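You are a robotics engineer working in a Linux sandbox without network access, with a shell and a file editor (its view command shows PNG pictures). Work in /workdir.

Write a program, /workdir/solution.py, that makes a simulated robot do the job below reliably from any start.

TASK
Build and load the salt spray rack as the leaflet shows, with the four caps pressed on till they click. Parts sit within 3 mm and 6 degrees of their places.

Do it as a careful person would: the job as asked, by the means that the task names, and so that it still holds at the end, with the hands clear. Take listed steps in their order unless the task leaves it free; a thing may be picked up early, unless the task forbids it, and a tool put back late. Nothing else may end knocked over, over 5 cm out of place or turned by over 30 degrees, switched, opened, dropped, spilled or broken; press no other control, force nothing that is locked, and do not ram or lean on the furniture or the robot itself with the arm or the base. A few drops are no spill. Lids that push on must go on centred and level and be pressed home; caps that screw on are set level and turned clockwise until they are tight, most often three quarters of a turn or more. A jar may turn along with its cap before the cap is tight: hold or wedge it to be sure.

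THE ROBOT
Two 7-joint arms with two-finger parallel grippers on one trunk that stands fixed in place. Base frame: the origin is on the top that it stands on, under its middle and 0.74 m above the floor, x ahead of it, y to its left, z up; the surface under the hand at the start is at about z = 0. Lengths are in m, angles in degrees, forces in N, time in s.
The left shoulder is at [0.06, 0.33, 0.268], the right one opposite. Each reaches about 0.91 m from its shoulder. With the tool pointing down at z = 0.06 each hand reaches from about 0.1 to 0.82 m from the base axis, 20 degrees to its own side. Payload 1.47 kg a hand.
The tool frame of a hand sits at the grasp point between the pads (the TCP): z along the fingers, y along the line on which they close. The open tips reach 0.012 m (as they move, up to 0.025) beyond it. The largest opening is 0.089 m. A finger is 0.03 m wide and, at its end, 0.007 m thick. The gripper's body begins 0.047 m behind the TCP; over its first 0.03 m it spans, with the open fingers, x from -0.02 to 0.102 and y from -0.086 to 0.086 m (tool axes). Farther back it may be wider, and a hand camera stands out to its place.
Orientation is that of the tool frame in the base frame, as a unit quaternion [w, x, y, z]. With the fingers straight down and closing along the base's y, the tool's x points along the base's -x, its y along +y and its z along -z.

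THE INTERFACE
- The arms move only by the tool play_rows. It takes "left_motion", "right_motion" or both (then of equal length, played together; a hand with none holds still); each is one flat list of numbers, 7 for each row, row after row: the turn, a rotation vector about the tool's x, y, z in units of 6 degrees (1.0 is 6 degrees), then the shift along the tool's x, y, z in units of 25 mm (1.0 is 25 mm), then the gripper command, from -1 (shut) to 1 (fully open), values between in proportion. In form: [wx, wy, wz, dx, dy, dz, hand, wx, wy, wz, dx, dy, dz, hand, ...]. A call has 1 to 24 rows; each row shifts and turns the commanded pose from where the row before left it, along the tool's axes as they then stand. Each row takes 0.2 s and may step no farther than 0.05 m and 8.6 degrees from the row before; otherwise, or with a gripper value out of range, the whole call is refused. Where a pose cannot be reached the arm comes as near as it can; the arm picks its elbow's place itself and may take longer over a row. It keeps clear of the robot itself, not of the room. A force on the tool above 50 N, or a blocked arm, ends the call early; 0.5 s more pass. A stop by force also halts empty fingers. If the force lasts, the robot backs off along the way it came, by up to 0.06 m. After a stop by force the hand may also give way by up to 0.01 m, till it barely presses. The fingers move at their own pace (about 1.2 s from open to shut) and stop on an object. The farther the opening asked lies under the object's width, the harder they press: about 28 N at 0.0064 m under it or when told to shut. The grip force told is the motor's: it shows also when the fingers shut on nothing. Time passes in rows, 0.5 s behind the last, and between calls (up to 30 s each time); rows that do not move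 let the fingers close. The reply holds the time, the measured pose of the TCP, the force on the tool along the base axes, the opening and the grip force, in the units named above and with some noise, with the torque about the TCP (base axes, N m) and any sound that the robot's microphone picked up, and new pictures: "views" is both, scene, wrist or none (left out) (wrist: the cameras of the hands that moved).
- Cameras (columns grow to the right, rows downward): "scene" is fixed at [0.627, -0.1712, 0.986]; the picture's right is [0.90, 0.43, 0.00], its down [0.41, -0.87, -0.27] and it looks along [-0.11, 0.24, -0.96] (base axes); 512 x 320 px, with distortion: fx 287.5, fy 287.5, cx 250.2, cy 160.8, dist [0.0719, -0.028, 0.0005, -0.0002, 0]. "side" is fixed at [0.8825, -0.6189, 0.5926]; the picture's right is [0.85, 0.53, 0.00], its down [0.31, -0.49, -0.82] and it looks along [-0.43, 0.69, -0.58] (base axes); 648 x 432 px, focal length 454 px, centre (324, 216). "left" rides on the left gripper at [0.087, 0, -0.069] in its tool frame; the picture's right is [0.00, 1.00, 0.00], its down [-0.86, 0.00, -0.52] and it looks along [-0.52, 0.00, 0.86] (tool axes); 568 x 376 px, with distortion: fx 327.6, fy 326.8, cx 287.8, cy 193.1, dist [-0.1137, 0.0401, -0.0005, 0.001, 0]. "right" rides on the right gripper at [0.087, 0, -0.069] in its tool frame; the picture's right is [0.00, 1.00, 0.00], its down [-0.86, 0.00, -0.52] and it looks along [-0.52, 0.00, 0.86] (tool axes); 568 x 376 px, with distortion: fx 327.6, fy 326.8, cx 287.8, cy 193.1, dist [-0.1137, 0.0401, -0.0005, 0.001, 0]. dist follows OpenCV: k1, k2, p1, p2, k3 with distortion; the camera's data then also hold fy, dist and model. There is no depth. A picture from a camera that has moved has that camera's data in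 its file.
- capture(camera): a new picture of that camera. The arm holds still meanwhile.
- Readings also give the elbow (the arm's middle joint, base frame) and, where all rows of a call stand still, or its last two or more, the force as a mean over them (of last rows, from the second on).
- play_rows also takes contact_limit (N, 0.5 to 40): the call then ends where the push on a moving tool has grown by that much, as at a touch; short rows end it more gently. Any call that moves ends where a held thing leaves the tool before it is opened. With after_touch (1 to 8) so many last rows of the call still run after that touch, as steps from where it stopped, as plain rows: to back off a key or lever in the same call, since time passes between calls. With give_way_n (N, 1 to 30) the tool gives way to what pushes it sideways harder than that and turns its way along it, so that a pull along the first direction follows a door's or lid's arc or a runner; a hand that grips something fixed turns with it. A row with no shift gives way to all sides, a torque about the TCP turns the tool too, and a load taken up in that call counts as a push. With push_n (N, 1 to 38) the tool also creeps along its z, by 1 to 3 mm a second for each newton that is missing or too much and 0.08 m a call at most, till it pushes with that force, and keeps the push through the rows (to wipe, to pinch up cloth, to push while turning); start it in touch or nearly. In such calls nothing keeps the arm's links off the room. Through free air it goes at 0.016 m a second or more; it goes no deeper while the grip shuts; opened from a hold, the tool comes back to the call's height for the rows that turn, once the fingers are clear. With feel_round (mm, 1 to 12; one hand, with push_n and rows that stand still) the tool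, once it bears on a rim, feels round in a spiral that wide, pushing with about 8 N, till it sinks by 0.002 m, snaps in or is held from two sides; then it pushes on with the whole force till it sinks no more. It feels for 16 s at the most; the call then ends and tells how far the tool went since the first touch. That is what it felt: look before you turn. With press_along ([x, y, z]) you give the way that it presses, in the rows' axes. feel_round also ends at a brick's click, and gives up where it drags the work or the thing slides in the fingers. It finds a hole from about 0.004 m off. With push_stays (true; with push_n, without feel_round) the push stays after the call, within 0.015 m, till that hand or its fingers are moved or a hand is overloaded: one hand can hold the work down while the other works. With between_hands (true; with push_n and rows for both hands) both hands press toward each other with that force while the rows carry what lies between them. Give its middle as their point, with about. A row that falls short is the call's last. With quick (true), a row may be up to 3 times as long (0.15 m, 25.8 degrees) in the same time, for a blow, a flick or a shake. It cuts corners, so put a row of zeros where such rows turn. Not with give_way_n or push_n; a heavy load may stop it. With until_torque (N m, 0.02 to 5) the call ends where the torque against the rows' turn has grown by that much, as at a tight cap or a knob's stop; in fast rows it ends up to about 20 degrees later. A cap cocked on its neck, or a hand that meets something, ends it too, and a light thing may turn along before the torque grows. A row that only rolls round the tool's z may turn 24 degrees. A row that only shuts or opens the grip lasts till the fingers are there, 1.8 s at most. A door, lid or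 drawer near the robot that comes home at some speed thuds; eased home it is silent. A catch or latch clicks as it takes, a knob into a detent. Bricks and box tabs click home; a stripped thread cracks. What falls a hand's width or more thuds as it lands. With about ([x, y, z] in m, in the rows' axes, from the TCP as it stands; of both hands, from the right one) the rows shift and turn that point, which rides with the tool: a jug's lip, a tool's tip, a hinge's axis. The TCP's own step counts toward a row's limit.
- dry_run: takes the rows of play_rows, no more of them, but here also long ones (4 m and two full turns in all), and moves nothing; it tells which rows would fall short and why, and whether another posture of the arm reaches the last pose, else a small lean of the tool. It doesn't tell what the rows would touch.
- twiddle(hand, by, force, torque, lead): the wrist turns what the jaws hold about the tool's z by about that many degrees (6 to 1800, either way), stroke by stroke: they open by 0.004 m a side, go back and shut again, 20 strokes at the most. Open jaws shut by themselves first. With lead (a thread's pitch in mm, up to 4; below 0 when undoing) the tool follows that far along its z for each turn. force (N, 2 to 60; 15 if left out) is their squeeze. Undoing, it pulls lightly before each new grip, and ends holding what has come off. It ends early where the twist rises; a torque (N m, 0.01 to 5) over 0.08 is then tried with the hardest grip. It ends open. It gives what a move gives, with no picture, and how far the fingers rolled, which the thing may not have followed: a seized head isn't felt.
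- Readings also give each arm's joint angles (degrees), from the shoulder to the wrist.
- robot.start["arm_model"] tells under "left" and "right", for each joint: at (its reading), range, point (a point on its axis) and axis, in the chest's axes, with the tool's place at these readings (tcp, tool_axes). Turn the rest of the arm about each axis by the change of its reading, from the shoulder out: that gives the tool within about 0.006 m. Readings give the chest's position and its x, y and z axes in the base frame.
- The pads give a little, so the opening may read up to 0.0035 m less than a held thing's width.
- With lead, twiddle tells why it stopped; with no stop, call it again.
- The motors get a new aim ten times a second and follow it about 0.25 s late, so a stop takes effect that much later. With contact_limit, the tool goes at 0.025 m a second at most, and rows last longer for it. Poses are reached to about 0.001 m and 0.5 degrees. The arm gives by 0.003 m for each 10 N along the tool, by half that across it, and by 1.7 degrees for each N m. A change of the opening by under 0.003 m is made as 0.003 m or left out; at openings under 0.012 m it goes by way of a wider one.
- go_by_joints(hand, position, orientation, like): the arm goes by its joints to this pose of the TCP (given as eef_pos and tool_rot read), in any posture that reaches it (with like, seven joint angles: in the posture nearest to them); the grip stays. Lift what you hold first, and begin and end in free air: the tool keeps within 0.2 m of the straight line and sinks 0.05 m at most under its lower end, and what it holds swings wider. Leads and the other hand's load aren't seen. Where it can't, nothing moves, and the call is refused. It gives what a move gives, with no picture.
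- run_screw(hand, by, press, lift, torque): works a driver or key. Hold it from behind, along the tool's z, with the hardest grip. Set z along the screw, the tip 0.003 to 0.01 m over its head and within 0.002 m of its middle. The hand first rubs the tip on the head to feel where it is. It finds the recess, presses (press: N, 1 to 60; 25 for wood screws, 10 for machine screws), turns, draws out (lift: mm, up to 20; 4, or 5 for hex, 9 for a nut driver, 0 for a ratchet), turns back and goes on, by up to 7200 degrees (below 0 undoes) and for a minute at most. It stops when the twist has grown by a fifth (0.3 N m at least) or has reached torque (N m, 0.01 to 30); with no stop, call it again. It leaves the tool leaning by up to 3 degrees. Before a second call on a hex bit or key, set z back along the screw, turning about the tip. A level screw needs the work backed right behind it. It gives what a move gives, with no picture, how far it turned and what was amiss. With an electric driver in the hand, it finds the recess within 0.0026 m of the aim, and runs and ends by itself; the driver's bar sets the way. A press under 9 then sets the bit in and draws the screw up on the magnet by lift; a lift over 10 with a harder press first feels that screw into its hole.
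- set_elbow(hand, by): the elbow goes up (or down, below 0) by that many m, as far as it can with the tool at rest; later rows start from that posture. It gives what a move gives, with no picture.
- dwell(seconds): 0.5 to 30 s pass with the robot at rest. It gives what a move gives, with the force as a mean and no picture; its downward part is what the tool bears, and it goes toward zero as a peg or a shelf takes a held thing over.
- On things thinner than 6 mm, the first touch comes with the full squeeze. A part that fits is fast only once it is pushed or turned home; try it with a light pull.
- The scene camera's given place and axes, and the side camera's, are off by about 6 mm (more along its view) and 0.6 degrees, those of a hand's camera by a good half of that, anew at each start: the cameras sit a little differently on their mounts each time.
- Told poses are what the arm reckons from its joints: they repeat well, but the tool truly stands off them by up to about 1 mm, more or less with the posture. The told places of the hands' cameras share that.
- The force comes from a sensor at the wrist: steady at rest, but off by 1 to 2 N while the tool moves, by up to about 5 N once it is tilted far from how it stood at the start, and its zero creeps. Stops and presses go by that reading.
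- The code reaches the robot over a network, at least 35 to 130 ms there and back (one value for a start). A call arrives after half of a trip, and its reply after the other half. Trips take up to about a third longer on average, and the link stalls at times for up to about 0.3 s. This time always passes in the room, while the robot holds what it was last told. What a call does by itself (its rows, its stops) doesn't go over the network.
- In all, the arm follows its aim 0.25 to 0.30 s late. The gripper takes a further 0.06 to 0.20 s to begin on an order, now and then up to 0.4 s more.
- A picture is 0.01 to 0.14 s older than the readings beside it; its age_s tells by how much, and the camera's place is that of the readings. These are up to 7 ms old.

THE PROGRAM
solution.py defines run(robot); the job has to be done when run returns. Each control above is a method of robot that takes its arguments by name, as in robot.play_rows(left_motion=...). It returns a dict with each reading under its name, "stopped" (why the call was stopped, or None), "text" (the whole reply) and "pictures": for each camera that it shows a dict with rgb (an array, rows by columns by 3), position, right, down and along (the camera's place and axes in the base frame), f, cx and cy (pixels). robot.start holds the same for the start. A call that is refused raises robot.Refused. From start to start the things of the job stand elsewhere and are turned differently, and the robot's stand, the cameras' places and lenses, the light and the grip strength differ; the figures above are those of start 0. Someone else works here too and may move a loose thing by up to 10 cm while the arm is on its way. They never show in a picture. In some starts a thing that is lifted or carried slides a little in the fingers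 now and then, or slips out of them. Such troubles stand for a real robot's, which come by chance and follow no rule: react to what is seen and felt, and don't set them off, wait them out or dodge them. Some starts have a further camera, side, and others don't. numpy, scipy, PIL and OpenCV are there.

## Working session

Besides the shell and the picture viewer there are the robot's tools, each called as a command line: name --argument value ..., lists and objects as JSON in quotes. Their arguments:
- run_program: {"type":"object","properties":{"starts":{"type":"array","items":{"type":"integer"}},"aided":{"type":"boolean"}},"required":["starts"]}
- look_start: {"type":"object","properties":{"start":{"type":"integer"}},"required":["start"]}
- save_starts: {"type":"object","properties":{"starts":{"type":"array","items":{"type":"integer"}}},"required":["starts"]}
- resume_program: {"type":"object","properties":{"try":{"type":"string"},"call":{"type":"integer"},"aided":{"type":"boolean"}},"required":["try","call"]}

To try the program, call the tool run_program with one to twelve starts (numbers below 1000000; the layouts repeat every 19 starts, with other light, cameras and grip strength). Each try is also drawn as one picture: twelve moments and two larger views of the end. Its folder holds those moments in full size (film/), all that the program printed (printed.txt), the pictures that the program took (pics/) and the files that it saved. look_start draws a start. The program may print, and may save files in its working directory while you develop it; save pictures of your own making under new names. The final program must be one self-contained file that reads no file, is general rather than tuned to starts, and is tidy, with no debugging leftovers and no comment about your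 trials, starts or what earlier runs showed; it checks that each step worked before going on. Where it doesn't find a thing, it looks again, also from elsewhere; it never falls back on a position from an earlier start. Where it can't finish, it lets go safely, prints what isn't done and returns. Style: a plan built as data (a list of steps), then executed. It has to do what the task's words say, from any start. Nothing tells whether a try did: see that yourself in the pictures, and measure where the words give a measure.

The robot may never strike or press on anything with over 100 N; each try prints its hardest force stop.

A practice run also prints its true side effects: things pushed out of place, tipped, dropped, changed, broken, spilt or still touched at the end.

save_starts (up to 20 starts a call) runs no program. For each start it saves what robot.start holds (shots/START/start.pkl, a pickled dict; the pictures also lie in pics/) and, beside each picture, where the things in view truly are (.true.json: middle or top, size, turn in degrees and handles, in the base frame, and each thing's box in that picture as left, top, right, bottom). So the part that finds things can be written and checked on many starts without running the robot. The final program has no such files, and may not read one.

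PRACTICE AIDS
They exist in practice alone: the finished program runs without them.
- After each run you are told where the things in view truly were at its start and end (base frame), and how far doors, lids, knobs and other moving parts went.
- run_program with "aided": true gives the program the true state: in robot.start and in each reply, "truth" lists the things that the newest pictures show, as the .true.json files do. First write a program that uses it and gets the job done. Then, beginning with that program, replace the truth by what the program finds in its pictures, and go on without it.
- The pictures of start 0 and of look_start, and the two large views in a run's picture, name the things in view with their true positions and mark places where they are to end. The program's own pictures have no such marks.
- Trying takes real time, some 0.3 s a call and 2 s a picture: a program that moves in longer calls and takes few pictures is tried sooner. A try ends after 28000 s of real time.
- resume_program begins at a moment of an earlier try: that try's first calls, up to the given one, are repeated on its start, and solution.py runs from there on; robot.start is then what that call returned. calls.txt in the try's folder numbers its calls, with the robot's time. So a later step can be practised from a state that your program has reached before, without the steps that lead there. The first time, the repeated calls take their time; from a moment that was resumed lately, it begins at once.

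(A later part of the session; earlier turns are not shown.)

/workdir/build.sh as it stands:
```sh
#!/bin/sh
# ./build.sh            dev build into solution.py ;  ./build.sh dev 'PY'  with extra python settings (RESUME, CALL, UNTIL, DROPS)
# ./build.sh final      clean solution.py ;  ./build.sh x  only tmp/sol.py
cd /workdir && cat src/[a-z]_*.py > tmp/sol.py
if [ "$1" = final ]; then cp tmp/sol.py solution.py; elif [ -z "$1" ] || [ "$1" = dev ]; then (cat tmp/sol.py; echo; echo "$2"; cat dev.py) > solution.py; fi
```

```bash
cd /workdir && cat src/d_arm.py src/e_bench.py
```

```text
# ---------------------------------------------------------------------- arms

UPPER_ARM, FOREARM, WRIST_OFFSET, TOOL_LENGTH = 0.2977, 0.3512, 0.076, 0.247
POINTING_DOWN = turn(X, 180)
SLANT = 25      # between the fingers and the line of sight to what is looked at


class Trouble(Exception):
    """Something went wrong that another look and another try may mend."""


class Dropped(Trouble):
    pass


def in_rows(start, goal):
    """The way from one pose to another, in steps that a row can take."""
    step = difference(start, goal)
    count = int(max(norm(step[:3]) / 0.045, np.degrees(norm(step[3:])) / 8)) + 1
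    return [nudged(start, step * index / count) for index in range(1, count)] + [goal]


class Arm:
    """One arm with its hand and camera. The robot's rows are steps on from the pose in `at`."""

    def __init__(self, robot, name, readings):
        self.robot, self.name, self.readings = robot, name, readings
        self.shoulder = np.add(readings["chest position"], readings["arm_model"][name]["point"][0])
        self.side = np.sign(self.shoulder[1])
        self.at, self.asked = self.measured, WIDEST
        self.camera = Camera()
        self.mount = inv(self.at) @ camera_pose(readings["pictures"][name])
        self.home = pose((0.42, 0.50 * self.side, 0.36)) @ turn(Z, 20 * self.side) @ POINTING_DOWN
        self.held = self.grasp = self.rested = None      # the held thing has its pose in the tool frame
        self.clicks = 0

    def read(self, what):
        return np.array(self.readings[f"{self.name}_{what}"])

    @property
    def measured(self):
        return pose(self.read("eef_pos"), Rotation.from_quat(np.roll(self.read("tool_rot"), -1)).as_matrix())

    @property
    def opening(self):
        return float(self.read("opening"))

    @property
    def load(self):
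        """The held thing, where it is now."""
        return Thing(self.held.kind, self.measured @ self.held.pose)

    def outward(self, position, pointing=-Z):
        """The level direction from the shoulder to the wrist."""
        return unit((position - TOOL_LENGTH * pointing - self.shoulder) * (1, 1, 0))

    def untwisted(self, position, pointing):
        """The tool pose for which the last joint stands at about the middle of its range."""
        x, y, _ = self.outward(position, pointing)
        return pose(position) @ swing(-Z, pointing) @ turn(Z, np.degrees(np.arctan2(y, x))) @ POINTING_DOWN

    def twist(self, tool):
        return np.degrees(difference(self.untwisted(tool[:3, 3], tool[:3, 2]), tool)[5])

    def joints(self, tool):
        """Shoulder, elbow and wrist with the elbow up, and how far short of its full stretch the arm is."""
        pointing, outward = tool[:3, 2], self.outward(tool[:3, 3], tool[:3, 2])
        flange = tool[:3, 3] - TOOL_LENGTH * pointing
        along = unit(flange - self.shoulder) - 0.3 * Z
        wrist = flange - WRIST_OFFSET * unit(along - pointing * (along @ pointing))
        span = norm(wrist - self.shoulder)
        bend = np.arccos(np.clip((UPPER_ARM ** 2 + span ** 2 - FOREARM ** 2) / (2 * UPPER_ARM * span), -1, 1))
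        rise = np.arcsin((wrist - self.shoulder)[2] / span) + bend
        elbow = self.shoulder + UPPER_ARM * (np.cos(rise) * outward + np.sin(rise) * Z)
        return self.shoulder, elbow, wrist, UPPER_ARM + FOREARM - span

    def reaches(self, tool):
        _, _, wrist, spare = self.joints(tool)
        return 0.012 < spare < 0.535 and norm((wrist - self.shoulder)[:2]) > 0.08 and abs(self.twist(tool)) < 145

    def strain(self, tool):
        """How awkward a pose is, from 0 to about 1."""
        spare = self.joints(tool)[3]
        stretched, folded, crossed = ramp(spare, 0.06, 0.01), ramp(spare, 0.48, 0.535), ramp(-tool[1, 3] * self.side, 0.2, 0.35)
        return (stretched + folded + ramp(abs(self.twist(tool)), 60, 145)) / 2 + 2 * crossed

    def path(self, start, goal, stride=0.04):
        """Poses from one to another, with the last joint turning the way that stays within its range."""
        twists = self.twist(start), self.twist(goal)
        turning = angle(start[:3, 2], goal[:3, 2]) + abs(twists[1] - twists[0])
        turning += angle(*(self.outward(end[:3, 3], end[:3, 2]) for end in (start, goal)))
        count = int(max(norm(goal[:3, 3] - start[:3, 3]) / stride, turning / 7)) + 1
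        poses = []
        for share in np.arange(1, count) / count:
            blend = start + share * (goal - start)
            poses.append(self.untwisted(blend[:3, 3], unit(blend[:3, 2])) @ turn(Z, np.interp(share, (0, 1), twists)))
        return poses + [goal]

    def viewpoint(self, target, heading, away, lean=0, slant=SLANT):
        """The tool pose that has the camera look at a spot, toward a heading and from that far away."""
        tool = turn(np.cross(self.outward(target), Z), lean) @ turn(Z, heading + 180) @ POINTING_DOWN
        return pose(target - apply(tool, self.mount[:3, 3] + away * apply(turn(Y, -slant), Z))) @ tool

    def rows(self, poses):
        steps = [difference(a, b) for a, b in zip([self.at] + poses, poses)]
        grip = np.clip(2 * self.asked / WIDEST - 1, -1, 1)
        return {f"{self.name}_motion": [float(number) for step in steps
                                        for number in (*np.degrees(step[3:]) / 6, *step[:3] / 0.025, grip)]}

    def can_follow(self, poses):
        stride = len(poses) // 24 + 1
        return "fall short" not in self.robot.dry_run(**self.rows(poses[::-stride][::-1]))["text"]

    def play(self, poses, **options):
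        """Moves through the poses. Tells whether it got to the end without being stopped."""
        poses = [row for a, b in zip([self.at] + poses, poses) for row in in_rows(a, b)]
        for first in range(0, len(poses), 24):
            batch = poses[first:first + 24]
            reply = self.robot.play_rows(**self.rows(batch), views="none", **options)
            self.readings.update(reply)
            self.clicks += any(sound in str(reply.get("heard")) for sound in ("snap", "click"))
            self.at = self.measured if reply["stopped"] else batch[-1]
            if self.held and ("left the tool" in str(reply["stopped"]) or self.opening < self.grasp.width * 0.4):
                raise Dropped(f"the {self.held.kind.name} left the fingers")
            if reply["stopped"]:
                return False
        return True

    def move(self, goal, stride=0.04, **options):
        return self.play(self.path(self.at, goal, stride), **options)

    def hone(self, goal):
        """Moves to a pose, then takes out what the readings still show it to be off by."""
        self.move(goal, 0.015)
        for _ in range(3):
            error = difference(self.measured, goal)
            if norm(error[:2]) < 0.00035 and abs(error[2]) < 0.001 and norm(error[3:]) < 0.004:
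                break
            self.at = self.measured
            self.move(goal)

    def open(self, opening=WIDEST):
        self.held = None
        if opening != self.asked:
            self.asked = opening
            self.play([self.at])

    def shut(self):
        self.asked = 0
        self.play([self.at])
        self.play([self.at])

    def feel_round(self):
        self.play([self.at] * 2, push_n=9, feel_round=4)
        self.at = self.measured

    def raise_elbow(self):
        if self.read("elbow")[2] < self.joints(self.at)[1][2] - 0.04:
            self.readings.update(self.robot.set_elbow(hand=self.name, by=0.25))

    def look(self):
        return View(self.robot.capture(camera=self.name)["pictures"][self.name], self.camera, self.mount, self.opening)


# --------------------------------------------------------------------- bench

BENCH = (0.12, -0.60), (0.82, 0.56)
HAND_SKIN = skin(HAND + fingers(0.022))
FINGER_SKIN = skin(fingers(0.022)[:4], 0.002)


class Bench:
    """What is known to be where: the base, the leaflet, the board under the kit and the parts."""

    def __init__(self):
        self.base = self.leaflet = self.mat = None
        self.loose, self.built = [], {}
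        self.clutter = np.zeros((0, 3))

    @property
    def things(self):
        return [thing for thing in (self.base, self.leaflet) if thing] + self.loose + list(self.built.values())

    def others(self, *things):
        return [other for other in self.things if other not in things]

    def seat(self, step):
        return self.base.pose @ shift(z=0.012) @ pose(step.place)

    def chart_mat(self, views):
        """Finds the green board, and takes whatever unknown stands on it for clutter to keep off."""
        for view in views:
            view.allow_for(self.things)
        spots = lattice(BENCH, 0.003, MAT_TOP)
        green = agreement("green", views, spots, 0.5)
        sure = cv2.morphologyEx(np.uint8(green > 0.7), cv2.MORPH_OPEN, np.ones((5, 5))) > 0
        if not sure.any():
            raise Trouble("the kit board is not in sight")
        middle, size, yaw = cv2.minAreaRect(np.float32(spots[sure][:, :2]))
        self.mat = Thing(MAT, shift(*middle) @ turn(Z, yaw + 90 * (size[0] > size[1])))
        fit([self.mat], [view for view in views if view.pose[2, 3] > 0.35], (3, 3, 0.1, 0.1, 0.1, 1))
        taken = spots[cv2.morphologyEx(np.uint8(green < 0.3), cv2.MORPH_OPEN, np.ones((2, 2))) > 0]
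        taken = taken[self.off_mat(taken) < -0.008]
        self.clutter = np.vstack([taken + height * Z for height in (0.005, 0.015, 0.025)])

    def off_mat(self, points):
        """How far outside the board's edge points lie, as seen from above."""
        return (abs(apply(inv(self.mat.pose), points)[:, :2]) - MAT.vertices[:, :2].max(0)).max(1)

    def ground(self, area, *without):
        """For a spacing, gives the spots within an area on which a thing may rest."""
        def spots_at(spacing):
            spots = lattice(area, spacing, 0).reshape(-1, 3)
            edge = self.off_mat(spots)
            levels = [spots[edge > -0.01], spots[edge < 0.01] + MAT_TOP * Z]
            for thing in self.others(*without):
                if thing.kind in (BASE, RAIL):
                    top = spots + (thing.position[2] + thing.kind.solids[0].top) * Z
                    levels.append(top[thing.distance(top) < 0.005])
            return np.vstack(levels)
        return spots_at

    def carry_rack(self, motion):
        """Books that the base has slid over the board, with all that is on it."""
        motion = levelled(motion @ self.base.pose, BASE_MIDDLE) @ inv(self.base.pose)
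        for thing in (self.base, *self.built.values()):
            thing.pose = motion @ thing.pose

    def cloud(self, *without):
        """Points on everything that is in the way, but for these things."""
        clutter = self.clutter
        for thing in without:
            clutter = clutter[thing.distance(clutter) > 0.004]
        return np.vstack([clutter, -Z] + [apply(thing.pose, thing.kind.skin) for thing in self.others(*without)])

    def room(self, arm, tool, opening, cloud, held=None):
        """How much room the hand, what it holds and the arm have at a pose."""
        local, solids = apply(inv(tool), cloud), HAND + fingers(opening)
        local = np.vstack([local[norm(local + 0.11 * Z, axis=1) < 0.23], Z])
        gaps = [distance(solids, local).min(), apply(tool, vertices_of(HAND))[:, 2].min() - MAT_TOP]
        if held:
            gaps.append(held.distance(local).min())
        if self.leaflet:
            shoulder, elbow, wrist, _ = arm.joints(tool)
            links = np.vstack([np.linspace(shoulder, elbow, 10)[3:], np.linspace(elbow, wrist, 12)])
            gaps.append(self.leaflet.distance(links).min() - 0.055)
            gaps.append(self.leaflet.distance(apply(tool, vertices_of(solids))).min() - 0.004)
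        return min(gaps)

    def tips_over_floor(self, tool, opening):
        """How far the ends of the fingers stay above the top or the board, whichever is under them."""
        edges = [np.linspace(a, b, 16) for solid in fingers(opening)[:4] for a, b in combinations(solid.vertices, 2)
                 if a[2] == b[2] == solid.top]
        tips = apply(tool, np.vstack(edges))
        return (tips[:, 2] - MAT_TOP * (self.off_mat(tips) < 0.0015)).min()

    def free_spots(self, arms):
        """Bare places on the board, those first that have room around them and that both arms reach well."""
        spots, cloud = lattice(BENCH, 0.02, MAT_TOP).reshape(-1, 3), self.cloud()
        spots = spots[self.off_mat(spots) < -0.02]
        room = (cdist(spots[:, :2], cloud[:, :2]) - 0.3 * np.minimum(cloud[:, 2], 0.12)).min(1)
        spots, room = spots[room > 0.015], room[room > 0.015]
        reach = np.max([norm(spots - arm.shoulder, axis=1) for arm in arms], axis=0)
        return spots[np.argsort(reach + 0.25 * ramp(room, 0.045, 0.015))]

    def next_step(self, kind):
        return next(step for step in PLAN if step.kind is kind and step not in self.built)

    def missing(self, kind):
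        return sum(step.kind is kind for step in PLAN) - sum(thing.kind is kind for thing in self.things)

    def adopt(self, kind, views, area):
        """Looks through the views for the parts of a kind that are not accounted for."""
        for view in views:
            view.allow_for(self.things)
        for thing in detect(kind, views, self.ground(area), 2 * self.missing(kind) + 2):
            if self.missing(kind) and thing.score > 0.3 and not any(map(thing.overlaps, self.things)):
                self.loose.append(thing)

    def recognise(self, thing, views):
        """A loose part as the views show it at or near its place, or None."""
        for view in views:
            view.allow_for(self.others(thing))
        found = [seen for seen in detect(thing.kind, views, self.ground(around(thing.position, 0.035), thing), 2)
                 if seen.score > 0.25 and not any(map(seen.overlaps, self.others(thing)))]
        unmoved = Thing(thing.kind, thing.pose, looks=thing.looks)
        if not found or found[0].score < 0.6:
            fit([unmoved], views, (3, 3, 3, 6, 6, 10), (7, 5, 4, 3, 2, 2))
            found += [unmoved] if unmoved.score > 0.6 else []
        best = max(found, key=lambda seen: seen.score, default=None)
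        return best and slid(best, views)

    def track(self, thing, views, slack, reaches=(7, 5, 4, 3, 2, 2), frame=np.eye(4)):
        """A thing as the views show it near where it was, with how well they do."""
        for view in views:
            view.allow_for(self.others(thing))
        seen = Thing(thing.kind, thing.pose, looks=thing.looks)
        fit([seen], views, slack, reaches, frame)
        return seen
```

```bash
cd /workdir && cat src/f_job.py
```

```text
# -------------------------------------------------------- moving and looking

SWEEP = [(0.28, 0.25, 180), (0.47, 0.30, 180), (0.47, 0.33, -90), (0.47, 0.28, 90), (0.50, 0.02, 90)]
LEVEL = (4, 4, 0.4, 0.2, 0.2, 4)


class Scout:
    """Takes the hands about the bench without touching anything, and finds out where things are."""

    def __init__(self, robot):
        readings = dict(robot.start)
        self.arms = [Arm(robot, name, readings) for name in ("right", "left")]
        self.bench = Bench()
        self.active = self.arms[0]
        self.looks = []         # each spot that was looked at, with the line of sight

    def partner(self, arm):
        return self.arms[arm is self.arms[0]]

    def raised(self, arm, tool, height):
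        """The pose lifted till hand and load are above that height, and drawn in if that is out of reach."""
        corners = vertices_of(HAND + fingers(arm.asked))
        if arm.held:
            corners = np.vstack([corners, apply(arm.held.pose, arm.held.kind.vertices)])
        tool = shift(z=max(height - apply(tool, corners)[:, 2].min(), 0)) @ tool
        while arm.joints(tool)[3] < 0.012 and tool[0, 3] > 0.3:
            tool = pose(-0.005 * arm.outward(tool[:3, 3], tool[:3, 2])) @ tool
        return tool

    def travel(self, arm, goal, alone=True):
        """Goes up, across and down to a pose by the lowest way that is clear. Tells whether there is one."""
        other = self.partner(arm)
        if alone:
            self.park(other)
            self.active = arm
        arm.at = arm.measured
        cloud = np.vstack([self.bench.cloud(), apply(other.at, HAND_SKIN)])
        opening = arm.opening if arm.held else arm.asked
        for height in (0.13, 0.17, 0.22, 0.29):
            stops = [arm.at, self.raised(arm, arm.at, height), self.raised(arm, goal, height), goal]
            crossing = arm.path(stops[1], stops[2], 0.025)
            if any(self.bench.room(arm, tool, opening, cloud, arm.held) < 0.012 for tool in crossing):
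                continue
            legs = [arm.path(a, b) for a, b in zip(stops, stops[1:]) if norm(a - b) > 0.002]
            if legs and not arm.can_follow(sum(legs, [])):
                continue
            for leg in legs:
                if not arm.play(leg):
                    raise Trouble(f"the {arm.name} arm was stopped on its way")
            arm.raise_elbow()
            return True
        return False

    def park(self, arm):
        if norm(arm.at - arm.home) > 0.05:
            if not self.travel(arm, arm.home, alone=False):
                arm.move(self.raised(arm, arm.at, 0.3))
                arm.move(arm.home)

    def look(self, target, away, subject=None, along=np.zeros(3)):
        """A picture of a spot from a new side on which it shows well, if need be along some axis."""
        obstacles = cKDTree(self.bench.cloud(*[subject] if subject else []))
        earlier = [ray for spot, ray in self.looks[::-1] if norm(spot - target) < 0.01]
        cloud, options = self.bench.cloud(), []
        for arm, heading, lean, farther in product(self.arms, range(0, 360, 20), (0, 15, 30), (0, 0.07)):
            tool = arm.viewpoint(target, heading, away + farther, lean)
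            if not arm.held and arm.reaches(tool):
                ray = apply(tool, arm.mount[:3, 3]) - target
                hidden = ramp(obstacles.query(np.linspace(target, target + ray, 16)[2:])[0].min(), 0.022, 0.005)
                stale = sum(weight * ramp(angle(ray, old), 42, 10) for weight, old in zip((2, 2, 0.7, 0.5, 0.3, 0.3), earlier))
                cost = stale + 2 * hidden - 6 * abs(unit(ray) @ along) + lean / 50 + 10 * farther + arm.strain(tool) / 2
                cost += abs(arm.twist(tool) - arm.twist(arm.at)) / 500 + 0.4 * (arm is not self.active)
                options.append((cost + norm(target - arm.shoulder) * 3, arm, tool, ray))
        for _, arm, tool, ray in sorted(options, key=lambda option: option[0]):
            if self.bench.room(arm, tool, WIDEST, cloud) > 0.015:
                arm.asked = WIDEST
                if self.travel(arm, tool):
                    self.looks.append((target, ray))
                    return arm.look()
        raise Trouble("no place to look from")

    def look_around(self, target, away, count, subject=None):
        return [self.look(target, away, subject) for _ in range(count)]

    def sweep(self, offset=0.0):
        """Pictures of the whole bench from high up."""
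        views = []
        for arm in self.arms:
            for x, y, heading in SWEEP:
                target = np.array((x + offset, y * arm.side, 0))
                arm.asked = WIDEST
                if self.travel(arm, arm.viewpoint(target, -heading * arm.side + 600 * offset, 0.48)):
                    views.append(arm.look())
        return views

    def find_fixture(self, kind, views, area, support):
        """The base, the leaflet or the nearer of the rails that are built in."""
        sites = search(kind, views, lambda spacing: lattice(area, spacing, support).reshape(-1, 3), 3)
        found = [Thing(kind, where) for ways in sites for _, where in ways]
        for thing in found:
            fit([thing], views, (10, 10, 0.4, 0.3, 0.3, 6), (12, 10, 8, 6, 5, 4, 3, 3))
        best = max(found, key=lambda thing: thing.score - 5 * (kind is RAIL) * thing.position[0], default=None)
        if not best or best.score < 0.2:
            raise Trouble(f"the {kind.name} is not in sight")
        if kind is not LEAFLET and best.pose[0, 0] < 0:
            best.pose = best.pose @ turn(Z, 180)
        return best

    def find_rack(self):
        """Looks whether the base, with all that is on it, still stands where it did, and follows it if not."""
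        bench = self.bench
        views = self.look_around(bench.base.position + 0.04 * Z, 0.31, 3)
        landmark = bench.built.get(next(step for step in PLAN if step.kind is RAIL), bench.base)
        seen = bench.track(landmark, views, LEVEL)
        if seen.score < 0.45:
            for view in views:
                view.allow_for([])
            with suppress(Trouble):
                found = self.find_fixture(landmark.kind, views, around(seen.position, 0.12), landmark.foot)
                seen = found if found.score > seen.score + 0.15 else seen
        if seen.score > 0.35:
            bench.carry_rack(seen.pose @ inv(landmark.pose))
        return views

    def calibrate(self, arm, far_views):
        """Finds how a hand's camera sits on its mount, by looking at the base from three sides."""
        base, views = self.bench.base, [view for view in far_views if view.camera is arm.camera]
        for heading in (90, 180, 270)[::int(arm.side)]:
            if self.travel(arm, arm.viewpoint(base.position + 0.02 * X, heading, 0.28)):
                views.append(arm.look())
        seen = [Thing(BASE, levelled(base.pose, BASE_MIDDLE))] + [Thing(RAIL, rail.pose) for rail in self.bench.loose]
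        fit(seen, views, [(10, 10, 0.02, 0.02, 0.02, 5)] + [LOOSE] * len(self.bench.loose), (14, 12, 10, 8, 6, 4, 3, 2, 2, 2), camera=arm.camera)
        if seen[0].score < 0.55:
            arm.camera.error[:] = 0
            raise Trouble(f"the {arm.name} camera does not agree with the base")
        base.pose = seen[0].pose
        return views

    def balance_colours(self, views):
        """Sets each camera's gains so that the base shows as a plain grey."""
        spots = apply(self.bench.base.pose, np.array(list(product((-0.03, 0.03), np.linspace(-0.07, 0.07, 15), [0.012]))))
        for arm in self.arms:
            greys = np.vstack([view.lookup(view.raw, view.project(spots[view.sees(spots)]))
                               for view in views if view.camera is arm.camera])
            arm.camera.gains = np.float32(np.median(greys) / np.median(greys, axis=0))
            arm.camera.gains /= arm.camera.gains.mean()
        for view in views:
            view.update()

    def survey(self, offset):
        """Finds everything on the bench."""
        bench = self.bench
        views = self.sweep(offset)
        bench.base, bench.loose = None, []
        bench.base = self.find_fixture(BASE, views, ((0.25, -0.45), (0.72, 0.45)), MAT_TOP)
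        self.balance_colours(views)
        bench.leaflet = self.find_fixture(LEAFLET, views, ((0.10, -0.35), (0.50, 0.35)), 0)
        bench.chart_mat(views)
        bench.adopt(RAIL, views, BENCH)
        views = [view for arm in self.arms[::-1] for view in self.calibrate(arm, views)]
        self.balance_colours(views)
        bench.leaflet.pose = bench.track(bench.leaflet, views, (10, 10, 0.4, 0.3, 1, 6)).pose
        bench.loose = []
        for kind in (RAIL, POST, YELLOW_BOLT, BLACK_BOLT, CAP, COUPON):
            bench.adopt(kind, views, BENCH)
        bench.chart_mat(views)

    def hunt(self, kind, near=None):
        """Looks for missing parts of a kind, first around a spot and then all over the bench."""
        bench, wanted = self.bench, self.bench.missing(kind)
        if wanted <= 0:
            return
        if near is not None:
            for away, reach in ((0.30, 0.14), (0.40, 0.25)):
                if bench.missing(kind) == wanted:
                    bench.adopt(kind, self.look_around(near * (1, 1, 0), away, 3), around(near, reach))
        for offset in (0.02, -0.03):
            if bench.missing(kind) == wanted:
                bench.adopt(kind, self.sweep(offset), BENCH)
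        if bench.missing(kind) == wanted:
            raise Trouble(f"a {kind.name} is nowhere to be seen")

    def examine(self, thing):
        """Finds a loose part's exact pose from close by."""
        bench, kind = self.bench, thing.kind
        top = thing.position + (0.03 * thing.axis if kind is COUPON else 0)
        views = self.look_around(top, 0.27 if kind is RAIL else 0.20, 2, thing)
        for last in (False, True):
            found = bench.recognise(thing, views)
            if last or found and found.score > 0.6:
                break
            views.append(self.look(top, 0.22, thing))
        if not found:
            raise Lost(thing)
        thing.pose, thing.score, thing.looks = found.pose, found.score, found.looks
        if kind is CAP:
            if abs(thing.axis[2]) < 0.7:
                views.append(self.look(thing.position, 0.17, thing, thing.axis))
                thing.pose = bench.track(thing, views, (2, 2, 1, 6, 6, 15)).pose
            if mouth_side(thing, views) < 0:
                thing.pose = thing.pose @ turn(X, 180)


class Lost(Trouble):
    def __init__(self, thing):
        super().__init__(f"the {thing.kind.name} is not where it was")
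        self.thing = thing
```

```bash
cd /workdir && cat src/g_build.py
```

```text
# ------------------------------------------------------------------ building

HOVER = 0.036
PRESS_IN_GRASP, PRESS_WITH_TIPS = 17, 42      # N
SLOT_TRIES = [(0,), (0, -0.0012, 0.0012, -0.0024, 0.0024), (0, -0.0036, 0.0036, -0.0048, 0.0048)]


class Builder(Scout):
    """Takes the parts and builds them in."""

    def __init__(self, robot):
        super().__init__(robot)
        self.blocked = []       # tool poses at which a grasp came to nothing
        self.pressed = set()    # steps whose caps have been pressed home

    @property
    def undone(self):
        return [step for step in PLAN if step not in self.bench.built or step.kind is CAP and step not in self.pressed]

    def placings(self, arm, step, held):
        """The turns of a part about its axis in which this arm can put it in."""
        seat, lift = self.bench.seat(step), shift(z=step.kind.depth + HOVER)
        turns = [turn(Z, spin) for spin in range(0, 360, step.kind.period)]
        return [spin for spin in turns if arm.reaches(seat @ spin @ inv(held)) and arm.reaches(lift @ seat @ spin @ inv(held))]

    def can_build(self, arm, step, grasp):
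        straight = abs(grasp.lean) < 15 or step.kind is not CAP
        return grasp.role == "top" and straight and bool(self.placings(arm, step, inv(grasp.pose)))

    def choose_grasp(self, step, thing):
        """The best way to take a part, as (cost, arm, grasp, opening), or None."""
        options, cloud, best = [], self.bench.cloud(thing), None
        for arm, grasp in product(self.arms, thing.kind.grasps):
            tool = thing.pose @ grasp.pose
            tilt = angle(tool[:3, 2], -Z)
            if tilt < 35 and arm.reaches(tool) and arm.reaches(shift(z=0.04) @ tool):
                cost = {"top": 0, "foot": 3, "spare": 6}[grasp.role] + (tilt + abs(grasp.lean)) / 25 + 0.7 * grasp.shallow + arm.strain(tool)
                cost += 2 * sum(norm(tool[:3, 3] - bad[:3, 3]) < 0.02 and abs(tool[:3, 1] @ bad[:3, 1]) > 0.8
                                for bad in self.blocked)
                options.append((cost + norm(tool[:3, 3] - arm.shoulder) + 0.1 * (arm is not self.active), arm, grasp))
        for cost, arm, grasp in sorted(options, key=lambda option: option[0]):
            if best and cost > best[0]:
                break
            tool = thing.pose @ grasp.pose
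            cost += 2 * (grasp.role == "top" and not self.can_build(arm, step, grasp))
            for margin in (0.016, 0.008):
                opening = grasp.width + margin
                over = self.bench.tips_over_floor(tool, opening)
                if over < -0.002:
                    continue
                room = min(self.bench.room(arm, shift(z=lift) @ tool, opening, cloud) for lift in (0, 0.03))
                total = cost + 1.5 * ramp(room, 0.012, 0) + 5 * ramp(room, 0, -0.004) + 3 * ramp(over, 0, -0.002) + 0.6 * (margin < 0.01)
                if room > -0.012 and (not best or total < best[0]):
                    best = total, arm, grasp, opening
        return best

    def cost_of_taking(self, step, thing):
        return (self.choose_grasp(step, thing) or (99,))[0]

    def see_held(self, arm, view, slack):
        """Corrects where the held part is taken to be in the hand."""
        seen = self.bench.track(Thing(arm.held.kind, view.tool @ arm.held.pose), [view], slack, frame=view.tool)
        if seen.score > 0.4:
            arm.held.pose = inv(view.tool) @ seen.pose
        return seen

    def close_on(self, arm, thing, grasp):
        """Shuts the fingers on a part. Tells whether they have it."""
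        arm.shut()
        if abs(arm.opening - grasp.width) > min(0.004, grasp.width * 0.6):
            return False
        off = difference(arm.measured, thing.pose @ grasp.pose)
        arm.held = Thing(thing.kind, nudged(np.eye(4), off * (1, 0, 1, 0, 1, 0)) @ inv(grasp.pose))
        arm.grasp = grasp
        arm.rested = np.eye(4) if grasp.role == "top" else pose(rotation=thing.pose[:3, :3])
        return True

    def take(self, step, thing):
        """Picks a loose part up and gives the arm that has it."""
        choice = self.choose_grasp(step, thing)
        if not choice:
            raise Trouble(f"there is no room to take the {thing.kind.name}")
        _, arm, grasp, opening = choice
        tool = thing.pose @ grasp.pose
        top = apply(thing.pose, thing.kind.vertices)[:, 2].max()
        above = shift(z=top + 0.022 + finger_reach(opening) - tool[2, 3])
        arm.asked = opening
        if not self.travel(arm, above @ tool):
            self.blocked.append(tool)
            raise Trouble(f"there is no way to the {thing.kind.name}")
        seen = self.bench.track(thing, [arm.look()], LEVEL)
        if seen.score < 0.35 or norm(seen.position - thing.position) > 0.004:
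            raise Trouble(f"the {thing.kind.name} has moved")
        thing.pose = seen.pose
        tool = thing.pose @ grasp.pose
        arm.hone(above @ tool)
        arm.move(tool, contact_limit=4)
        if arm.measured[2, 3] - tool[2, 3] > 0.0025 or not self.close_on(arm, thing, grasp):
            arm.open(opening)
            arm.move(above @ tool)
            self.blocked.append(tool)
            raise Trouble(f"the fingers did not get hold of the {thing.kind.name}")
        self.bench.loose.remove(thing)
        arm.move(shift(z=0.03) @ arm.at, 0.015)
        return arm

    def let_go(self, arm):
        """Opens the fingers just enough and draws them off upward. Gives the part as it was left."""
        thing = arm.load
        arm.open(arm.grasp.width + 0.011)
        top = apply(thing.pose, thing.kind.vertices)[:, 2].max()
        arm.move(shift(z=max(top + 0.045 + finger_reach(arm.asked) - arm.at[2, 3], 0.02)) @ arm.at, 0.02)
        return thing

    def set_down(self, arm):
        """Puts the held part on a bare place of the board, where it can be taken up again well."""
        bench, kind = self.bench, arm.held.kind
        resting, cloud, options = shift(z=-Thing(kind, arm.rested).foot) @ arm.rested, bench.cloud(), []
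        for spot, yaw in product(bench.free_spots(self.arms)[::2], range(0, 360, 45)):
            thing = Thing(kind, pose(spot) @ turn(Z, yaw) @ resting)
            tool = thing.pose @ inv(arm.held.pose)
            if arm.reaches(tool) and bench.room(arm, tool, arm.grasp.width + 0.016, cloud, arm.held) > 0.01:
                options.append((self.cost_of_taking(bench.next_step(kind), thing) + arm.strain(tool), tool))
            if len(options) == 16:
                break
        for _, tool in sorted(options, key=lambda option: option[0]):
            if self.travel(arm, shift(z=0.015) @ tool):
                arm.move(shift(z=-0.008) @ tool, 0.0025, contact_limit=3)
                return bench.loose.append(self.let_go(arm))
        raise Trouble("there is no bare place on the board")

    def meetings(self, giver, step):
        """Poses in which a part can change hands, as (giver's pose, taker's grasp), the best first."""
        taker, cloud, kind = self.partner(giver), self.bench.cloud(), giver.held.kind
        holds, leaning = ([grasp for grasp in kind.grasps if grasp.role == "top" and not grasp.shallow and abs(grasp.lean) == lean]
                          for lean in (0, 12))
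        if kind is not CAP and not any(self.can_build(taker, step, grasp) for grasp in holds):
            holds = [grasp for grasp in leaning if self.can_build(taker, step, grasp)] or holds
        hand = apply(inv(giver.held.pose), np.vstack([HAND_SKIN, FINGER_SKIN + (giver.opening - 0.022) / 2 * Y * np.sign(FINGER_SKIN)]))
        between = [distance(HAND + fingers(grasp.width + 0.012), apply(inv(grasp.pose), hand)).min() for grasp in holds]
        for spot, height in product(self.bench.free_spots(self.arms)[::8][:3], (0.17, 0.21, 0.26)):
            options = []
            for tilt, twist in product((45, 65, 90), range(-135, 136, 15)):
                tool = giver.untwisted(spot + height * Z, apply(turn(X, -tilt * giver.side), -Z)) @ turn(Z, twist)
                for grasp, gap in zip(holds, between):
                    other = tool @ giver.held.pose @ grasp.pose
                    if other[2, 2] < 0.1 and other[1, 2] * giver.side > 0.3 and giver.reaches(tool) and taker.reaches(other):
                        cost = giver.strain(tool) + taker.strain(other) + abs(other[0, 2]) + abs(other[2, 2] - tool[2, 2])
                        options.append((cost + 3 * ramp(gap, 0.008, -0.004), tool, other, grasp))
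            for _, tool, other, grasp in sorted(options, key=lambda option: option[0])[:12]:
                if min(self.bench.room(giver, tool, 0.03, cloud, giver.held), self.bench.room(taker, other, 0.04, cloud)) > 0.02:
                    yield tool, grasp

    def hand_over(self, giver, step):
        """Has the other hand take the part by its top, and gives that arm."""
        taker, back = self.partner(giver), shift(z=-0.045)
        for tool, grasp in islice(self.meetings(giver, step), 6):
            taker.asked = grasp.width + 0.012
            if self.travel(giver, tool) and self.travel(taker, giver.load.pose @ grasp.pose @ back, alone=False):
                break
        else:
            raise Trouble("the hands find no place to meet")
        self.see_held(giver, giver.look(), (0.7, 0.5, 2, 0.3, 3, 0.3))
        view, thing = taker.look(), giver.load
        view.allow_for([Thing(Kind("fingers", ANY, fingers(giver.opening)[:4]), giver.measured)])
        seen = Thing(thing.kind, thing.pose)
        fit([seen], [view], (2, 2, 0.7, 1, 1, 1), (7, 5, 4, 3, 2, 2), view.tool)
        thing = seen if seen.score > 0.5 else thing
        taker.hone(thing.pose @ grasp.pose @ shift(z=-0.03))
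        if not taker.move(thing.pose @ grasp.pose, contact_limit=3):
            taker.move(taker.at @ shift(z=-0.001))
        if not self.close_on(taker, thing, grasp):
            taker.open(grasp.width + 0.012)
            taker.move(taker.at @ back)
            raise Trouble(f"the {taker.name} hand did not get hold of the {thing.kind.name}")
        giver.open(giver.grasp.width + 0.014)
        giver.move(giver.at @ shift(z=-0.07), 0.02)
        self.park(giver)
        return taker

    def aim(self, arm, step):
        """Looks at the part in the hand and at what is to take it. Tells whether that was found."""
        bench, view = self.bench, arm.look()
        held = self.see_held(arm, view, (0.3, 0.5, 3, 0.3, 2, 0.3))
        seat = bench.seat(step)
        socket = Thing(step.kind.socket, seat)
        view.allow_for(bench.things + [held])
        fit([socket], [view], (3, 3, 0.2, 0.1, 0.1, 0.5), (10, 8, 6, 4, 3, 2, 2))
        if socket.score > 0.5:
            bench.carry_rack(socket.pose @ inv(seat))
        return socket.score > 0.5

    def press(self, arm, most):
        """Pushes down in steps, keeping the yielding arm over the spot, till there is a click or that much force."""
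        spot, idle, clicks = arm.measured, arm.read("ft_force")[2], arm.clicks
        while arm.clicks == clicks and arm.at[2, 3] > spot[2, 3] - 0.05:
            missing, now = most - abs(arm.read("ft_force")[2] - idle), arm.measured
            nudge = (spot - now)[:3, 3] * (1, 1, 0) - Z * np.clip(missing * 0.0005, 0.001, 0.003)
            if missing < 1.5 or not arm.move(pose(arm.at[:3, 3] + nudge, spot[:3, :3] @ now[:3, :3].T @ arm.at[:3, :3])):
                break
        arm.move(shift(z=0.001) @ arm.measured, 0.01)

    def hover(self, arm, step):
        """Brings the held part over its place, or a rail beside it so as to see the posts. Gives the part's turn."""
        seat, cloud = self.bench.seat(step), self.bench.cloud()

        def cost(spin):
            tool = seat @ shift(z=0.006) @ spin @ inv(arm.held.pose)
            facing = unit((seat[:3, 3] - self.bench.base.position) * (1, 1, 0)) @ tool[:3, 0]
            return arm.strain(tool) + 3 * ramp(self.bench.room(arm, tool, arm.grasp.width + 0.011, cloud), 0.012, -0.004) - 0.3 * facing

        for spin in sorted(self.placings(arm, step, arm.held.pose), key=cost)[:4]:
            tool = seat @ shift(z=step.kind.depth + HOVER) @ spin @ inv(arm.held.pose)
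            if self.travel(arm, shift(x=0.06) @ tool @ shift(x=0.05) if step.kind is RAIL else tool):
                return spin
        raise Trouble("there is no way to the place")

    def lower(self, arm, step):
        """Lowers the held part till it bears on something. Tells whether it is in its socket then."""
        kind, level = step.kind, self.bench.seat(step)[2, 3]
        arm.move(shift(z=level - arm.load.position[2] - 0.006) @ arm.at, 0.0025, contact_limit=3 if kind is COUPON else 6)
        if kind is CAP:
            self.press(arm, PRESS_IN_GRASP)
        return arm.load.position[2] - level < kind.depth - 0.006

    def feel_in(self, arm, step, spin, offset):
        """Tries the held part in its socket, and feels round for that if need be. Tells whether it went in."""
        def tool(lift):
            return self.bench.seat(step) @ shift(0, offset, step.kind.depth + lift) @ spin @ inv(arm.held.pose)

        if norm((arm.at - tool(0))[:2, 3]) > 0.01:
            arm.move(tool(HOVER), 0.03)
        if arm.move(tool(0.005), contact_limit=6):
            arm.hone(tool(0.005))
            if self.lower(arm, step):
                return True
            if step.kind is not COUPON:
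                arm.feel_round()
                if self.lower(arm, step):
                    return True
        arm.move(shift(z=0.008) @ arm.at)
        return False

    def insert(self, arm, step):
        """Feels the held part into its place, with a fresh look after each round of tries. Tells whether it went in."""
        for offsets in SLOT_TRIES:
            spin = self.hover(arm, step)
            if not self.aim(arm, step):
                self.find_rack()
                spin = self.hover(arm, step)
                self.aim(arm, step)
            if any(self.feel_in(arm, step, spin, offset) for offset in (offsets if step.kind is COUPON else (0,))):
                return True
        return False

    def press_home(self, step):
        """Presses a cap that sits on its post with the tips of the shut fingers, twice if it doesn't click at once."""
        cloud, top = self.bench.cloud(), self.bench.seat(step)[:3, 3] + (0.0085 + finger_reach(0)) * Z
        options = [(arm, pose(top) @ turn(Z, yaw) @ POINTING_DOWN) for arm in self.arms for yaw in range(0, 360, 15)]
        options.sort(key=lambda option: option[0].strain(option[1]) + norm(option[0].at - option[1]) / 4 + (option[0] is not self.active))
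        for arm, tool in options:
            above = shift(z=0.016) @ tool
            if arm.reaches(tool) and self.bench.room(arm, above, 0, cloud) > 0.01 and self.travel(arm, shift(z=0.02) @ above):
                break
        else:
            raise Trouble("there is no way to press the cap")
        arm.open(0)
        clicks = arm.clicks
        for _ in range(2):
            if arm.clicks == clicks:
                arm.hone(above)
                arm.move(shift(z=-0.006) @ tool, 0.0025, contact_limit=5)
                self.press(arm, PRESS_WITH_TIPS)
        self.pressed.add(step)
        arm.move(shift(z=0.045) @ tool)
        arm.open(0.035)
        self.verify(step, [arm.look()])

    def sight(self, step, views):
        """The part of a step as the views show it in or over its seat, and how far it is from having sunk in."""
        kind, seat, tries = step.kind, self.bench.seat(step), []
        for view in views:
            view.allow_for(self.bench.others(self.bench.built.get(step)))
        foot = shift(z=kind.vertices[:, 2].min())
        lifts = np.arange(0, kind.depth + 0.003, 0.005) if len(views) > 1 else (0,)
        for lift, lean in product(lifts, (0, -3.5, 3.5) if kind is COUPON else (0,)):
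            tries.append(Thing(kind, shift(z=lift) @ seat @ foot @ turn(Y, lean) @ inv(foot)))
            fit(tries[-1:], views, (1.5, 1.5, 2, 1, 1, 3) if len(views) > 1 else (1.5, 1.5, 0.5, 0.5, 0.5, 3))
        seen = max(tries, key=lambda thing: thing.score - 10 * abs(thing.position[2] - seat[2, 3]))
        off = seen.position - seat[:3, 3]
        return seen, max(abs(off[2]) * (0.6 if kind is COUPON else 1), norm(off[:2]) * 0.6, angle(seen.axis, Z) * 0.0005)

    def verify(self, step, views):
        """Books a step as done if its part is seen in its seat, from close by if these views leave a doubt."""
        bench = self.bench
        for doubts in range(3):
            seen, off = self.sight(step, views)
            if doubts == 2 or seen.score > 0.55 and off < (0.0025 if len(views) > 1 else 0.0015):
                break
            if doubts:
                self.find_rack()
            views = self.look_around(bench.seat(step)[:3, 3], 0.20, 2 + doubts, bench.built.get(step))
        bench.built.pop(step, None)
        if seen.score < 0.35 or off > 0.003:
            self.pressed.discard(step)
        if seen.score > 0.35 and (off < 0.003 or step.kind is CAP and angle(seen.axis, Z) < 8):
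            bench.built[step] = Thing(step.kind, bench.seat(step))
        elif seen.score > 0.5:
            bench.loose.append(seen)
        else:
            self.hunt(step.kind, seen.position)

    def inspect(self):
        """Checks that all that was built in is still in place."""
        views = self.find_rack()
        for step in list(self.bench.built):
            covered = step.kind is POST and any(s.kind is RAIL and s.place[0] == step.place[0] for s in self.bench.built)
            if not covered:
                self.verify(step, views)

    def attempt(self, step):
        """Brings a part nearer to its place, or into it."""
        if step in self.bench.built:
            return self.press_home(step)
        parts = [thing for thing in self.bench.loose if thing.kind is step.kind]
        if not parts:
            return self.verify(step, [])
        thing = min(parts, key=lambda thing: self.cost_of_taking(step, thing) - thing.score / 2)
        self.examine(thing)
        arm = self.take(step, thing)
        if arm.grasp.role == "foot":
            arm = self.hand_over(arm, step)
            if step.kind is CAP:
                return self.set_down(arm)
        if not self.can_build(arm, step, arm.grasp):
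            return self.set_down(arm)
        clicks = arm.clicks
        if not self.insert(arm, step):
            self.set_down(arm)
            self.inspect()
            return self.verify(step, [])
        self.let_go(arm)
        if arm.clicks > clicks:
            self.pressed.add(step)
        return self.verify(step, [] if step.kind is COUPON else [arm.look()])

    def mend(self, trouble):
        """Brings the hands and what is known back into order after something went wrong."""
        if isinstance(trouble, Lost):
            self.bench.loose.remove(trouble.thing)
            self.hunt(trouble.thing.kind, trouble.thing.position)
        for arm in self.arms:
            if arm.held and isinstance(trouble, Dropped):
                kind, spot = arm.held.kind, arm.load.position
                arm.open(max(arm.grasp.width + 0.011, 0.03))
                self.hunt(kind, spot)
                if self.bench.built:
                    self.inspect()
            elif arm.held:
                self.set_down(arm)

    def advance(self):
        """Works on the first step that is not done. Tells whether all are, and a last look agrees."""
        if self.undone:
            self.attempt(self.undone[0])
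            return False
        self.inspect()
        return not self.undone

    def persist(self, action, tries):
        """Repeats an action, mending what goes wrong, till it returns True. If it gets no farther, gives the reason."""
        trouble, reason, spent = None, "it would not go into place", Counter()
        while spent[len(self.undone)] < tries:
            spent[len(self.undone)] += 1
            try:
                pending, trouble = trouble, None
                if pending:
                    self.mend(pending)
                if action():
                    return None
            except (Trouble, self.arms[0].robot.Refused) as error:
                trouble = reason = error
        return reason


def run(robot):
    builder, offsets = Builder(robot), iter((0, 0.02, -0.03))
    reason = builder.persist(lambda: builder.survey(next(offsets)) or True, 3) or builder.persist(builder.advance, 12)
    builder.persist(lambda: builder.mend(None) or True, 2)
    for arm in builder.arms:
        builder.park(arm)
    undone = "; ".join(step.text for step in builder.undone)
    print(f"Not done ({reason}): {undone}" if undone else "The rack is built and loaded.")
```

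```bash
cd /workdir; ls runs/010_start60/*.pkl runs/010_start78/*.pkl runs/010_start73/*.pkl runs/010_start70/*.pkl; ./build.sh dev "RESUME='/workdir/runs/010_start60/b_0392.pkl'; CALL=392"
```

```text
runs/010_start60/b_0392.pkl
runs/010_start70/b_0348.pkl
runs/010_start73/b_0346.pkl
runs/010_start78/b_0322.pkl
```

resume_program --try "010_start60" --call 392

```text
start 60: the program ran to its end; ended at 1079 s after 431 calls; force stops 0; side effects: none; picture: runs/016_start60/film.png
truly, at the start (base frame, m): steel coupon middle [0.345, 0.25, 0.045], turned 90.0 degrees; rack post middle [0.355, -0.23, 0.058], turned 90.0 degrees; rack post middle [0.355, -0.295, 0.058], turned 90.0 degrees; rack post middle [0.425, -0.23, 0.058], turned 90.0 degrees; rack post middle [0.425, -0.295, 0.058], turned 90.0 degrees; hanging rail middle [0.503, -0.05, 0.023], turned 90.0 degrees; yellow zinc specimen bolt middle [0.425, 0.13, 0.04], turned 90.0 degrees; black oxide specimen bolt middle [0.278, 0.263, 0.03], turned 173.0 degrees; hanging rail middle [0.565, -0.05, 0.023], turned 90.0 degrees; yellow zinc specimen bolt middle [0.618, 0.115, 0.03], turned -56.0 degrees; black oxide specimen bolt middle [0.452, 0.248, 0.04], turned -38.0 degrees; post cap middle [0.609, -0.246, 0.009], turned -12.0 degrees; post cap middle [0.614, -0.153, 0.009], turned -40.0 degrees; post cap middle [0.218, -0.353, 0.009], turned -162.0 degrees; post cap middle [0.613, -0.371, 0.011], turned 91.0 degrees; salt spray rack leaflet middle [0.193, -0.06, 0.133], turned 89.0 degrees
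truly, at the end (base frame, m): steel coupon middle [0.388, -0.051, 0.069], turned 90.0 degrees; rack post middle [0.346, -0.145, 0.068], turned 92.0 degrees; rack post middle [0.346, 0.045, 0.068], turned 159.0 degrees; rack post middle [0.436, -0.145, 0.068], turned 97.0 degrees; rack post middle [0.436, 0.045, 0.068], turned -164.0 degrees; hanging rail middle [0.345, -0.051, 0.099], turned 90.0 degrees; yellow zinc specimen bolt middle [0.345, -0.005, 0.084], turned 30.0 degrees; black oxide specimen bolt middle [0.346, -0.095, 0.084], turned 90.0 degrees; hanging rail middle [0.437, -0.05, 0.099], turned 90.0 degrees; yellow zinc specimen bolt middle [0.437, -0.094, 0.084], turned -91.0 degrees; black oxide specimen bolt middle [0.436, -0.004, 0.084], turned 31.0 degrees; post cap middle [0.346, 0.045, 0.113], turned 105.0 degrees; post cap middle [0.346, -0.145, 0.113], turned -89.0 degrees; post cap middle [0.436, -0.145, 0.113], turned -171.0 degrees; post cap middle [0.436, 0.045, 0.113], turned 98.0 degrees; blue t-shirt middle [0.238, -0.522, 0.044], its own corners (two of the hem, then the upper outer ends) [[0.23, -0.428, 0.003], [0.256, -0.532, 0.002], [0.109, -0.441, 0.012], [0.297, -0.453, 0.001]], the middle of its top edge [0.206, -0.632, 0.005], 12% lying open
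The rack is built and loaded.
calls 823 pics 57 t 1079.0 real 1203 ['613:the fingers did not get hold of the cap', '635:the fingers did not get hold of the cap']
```

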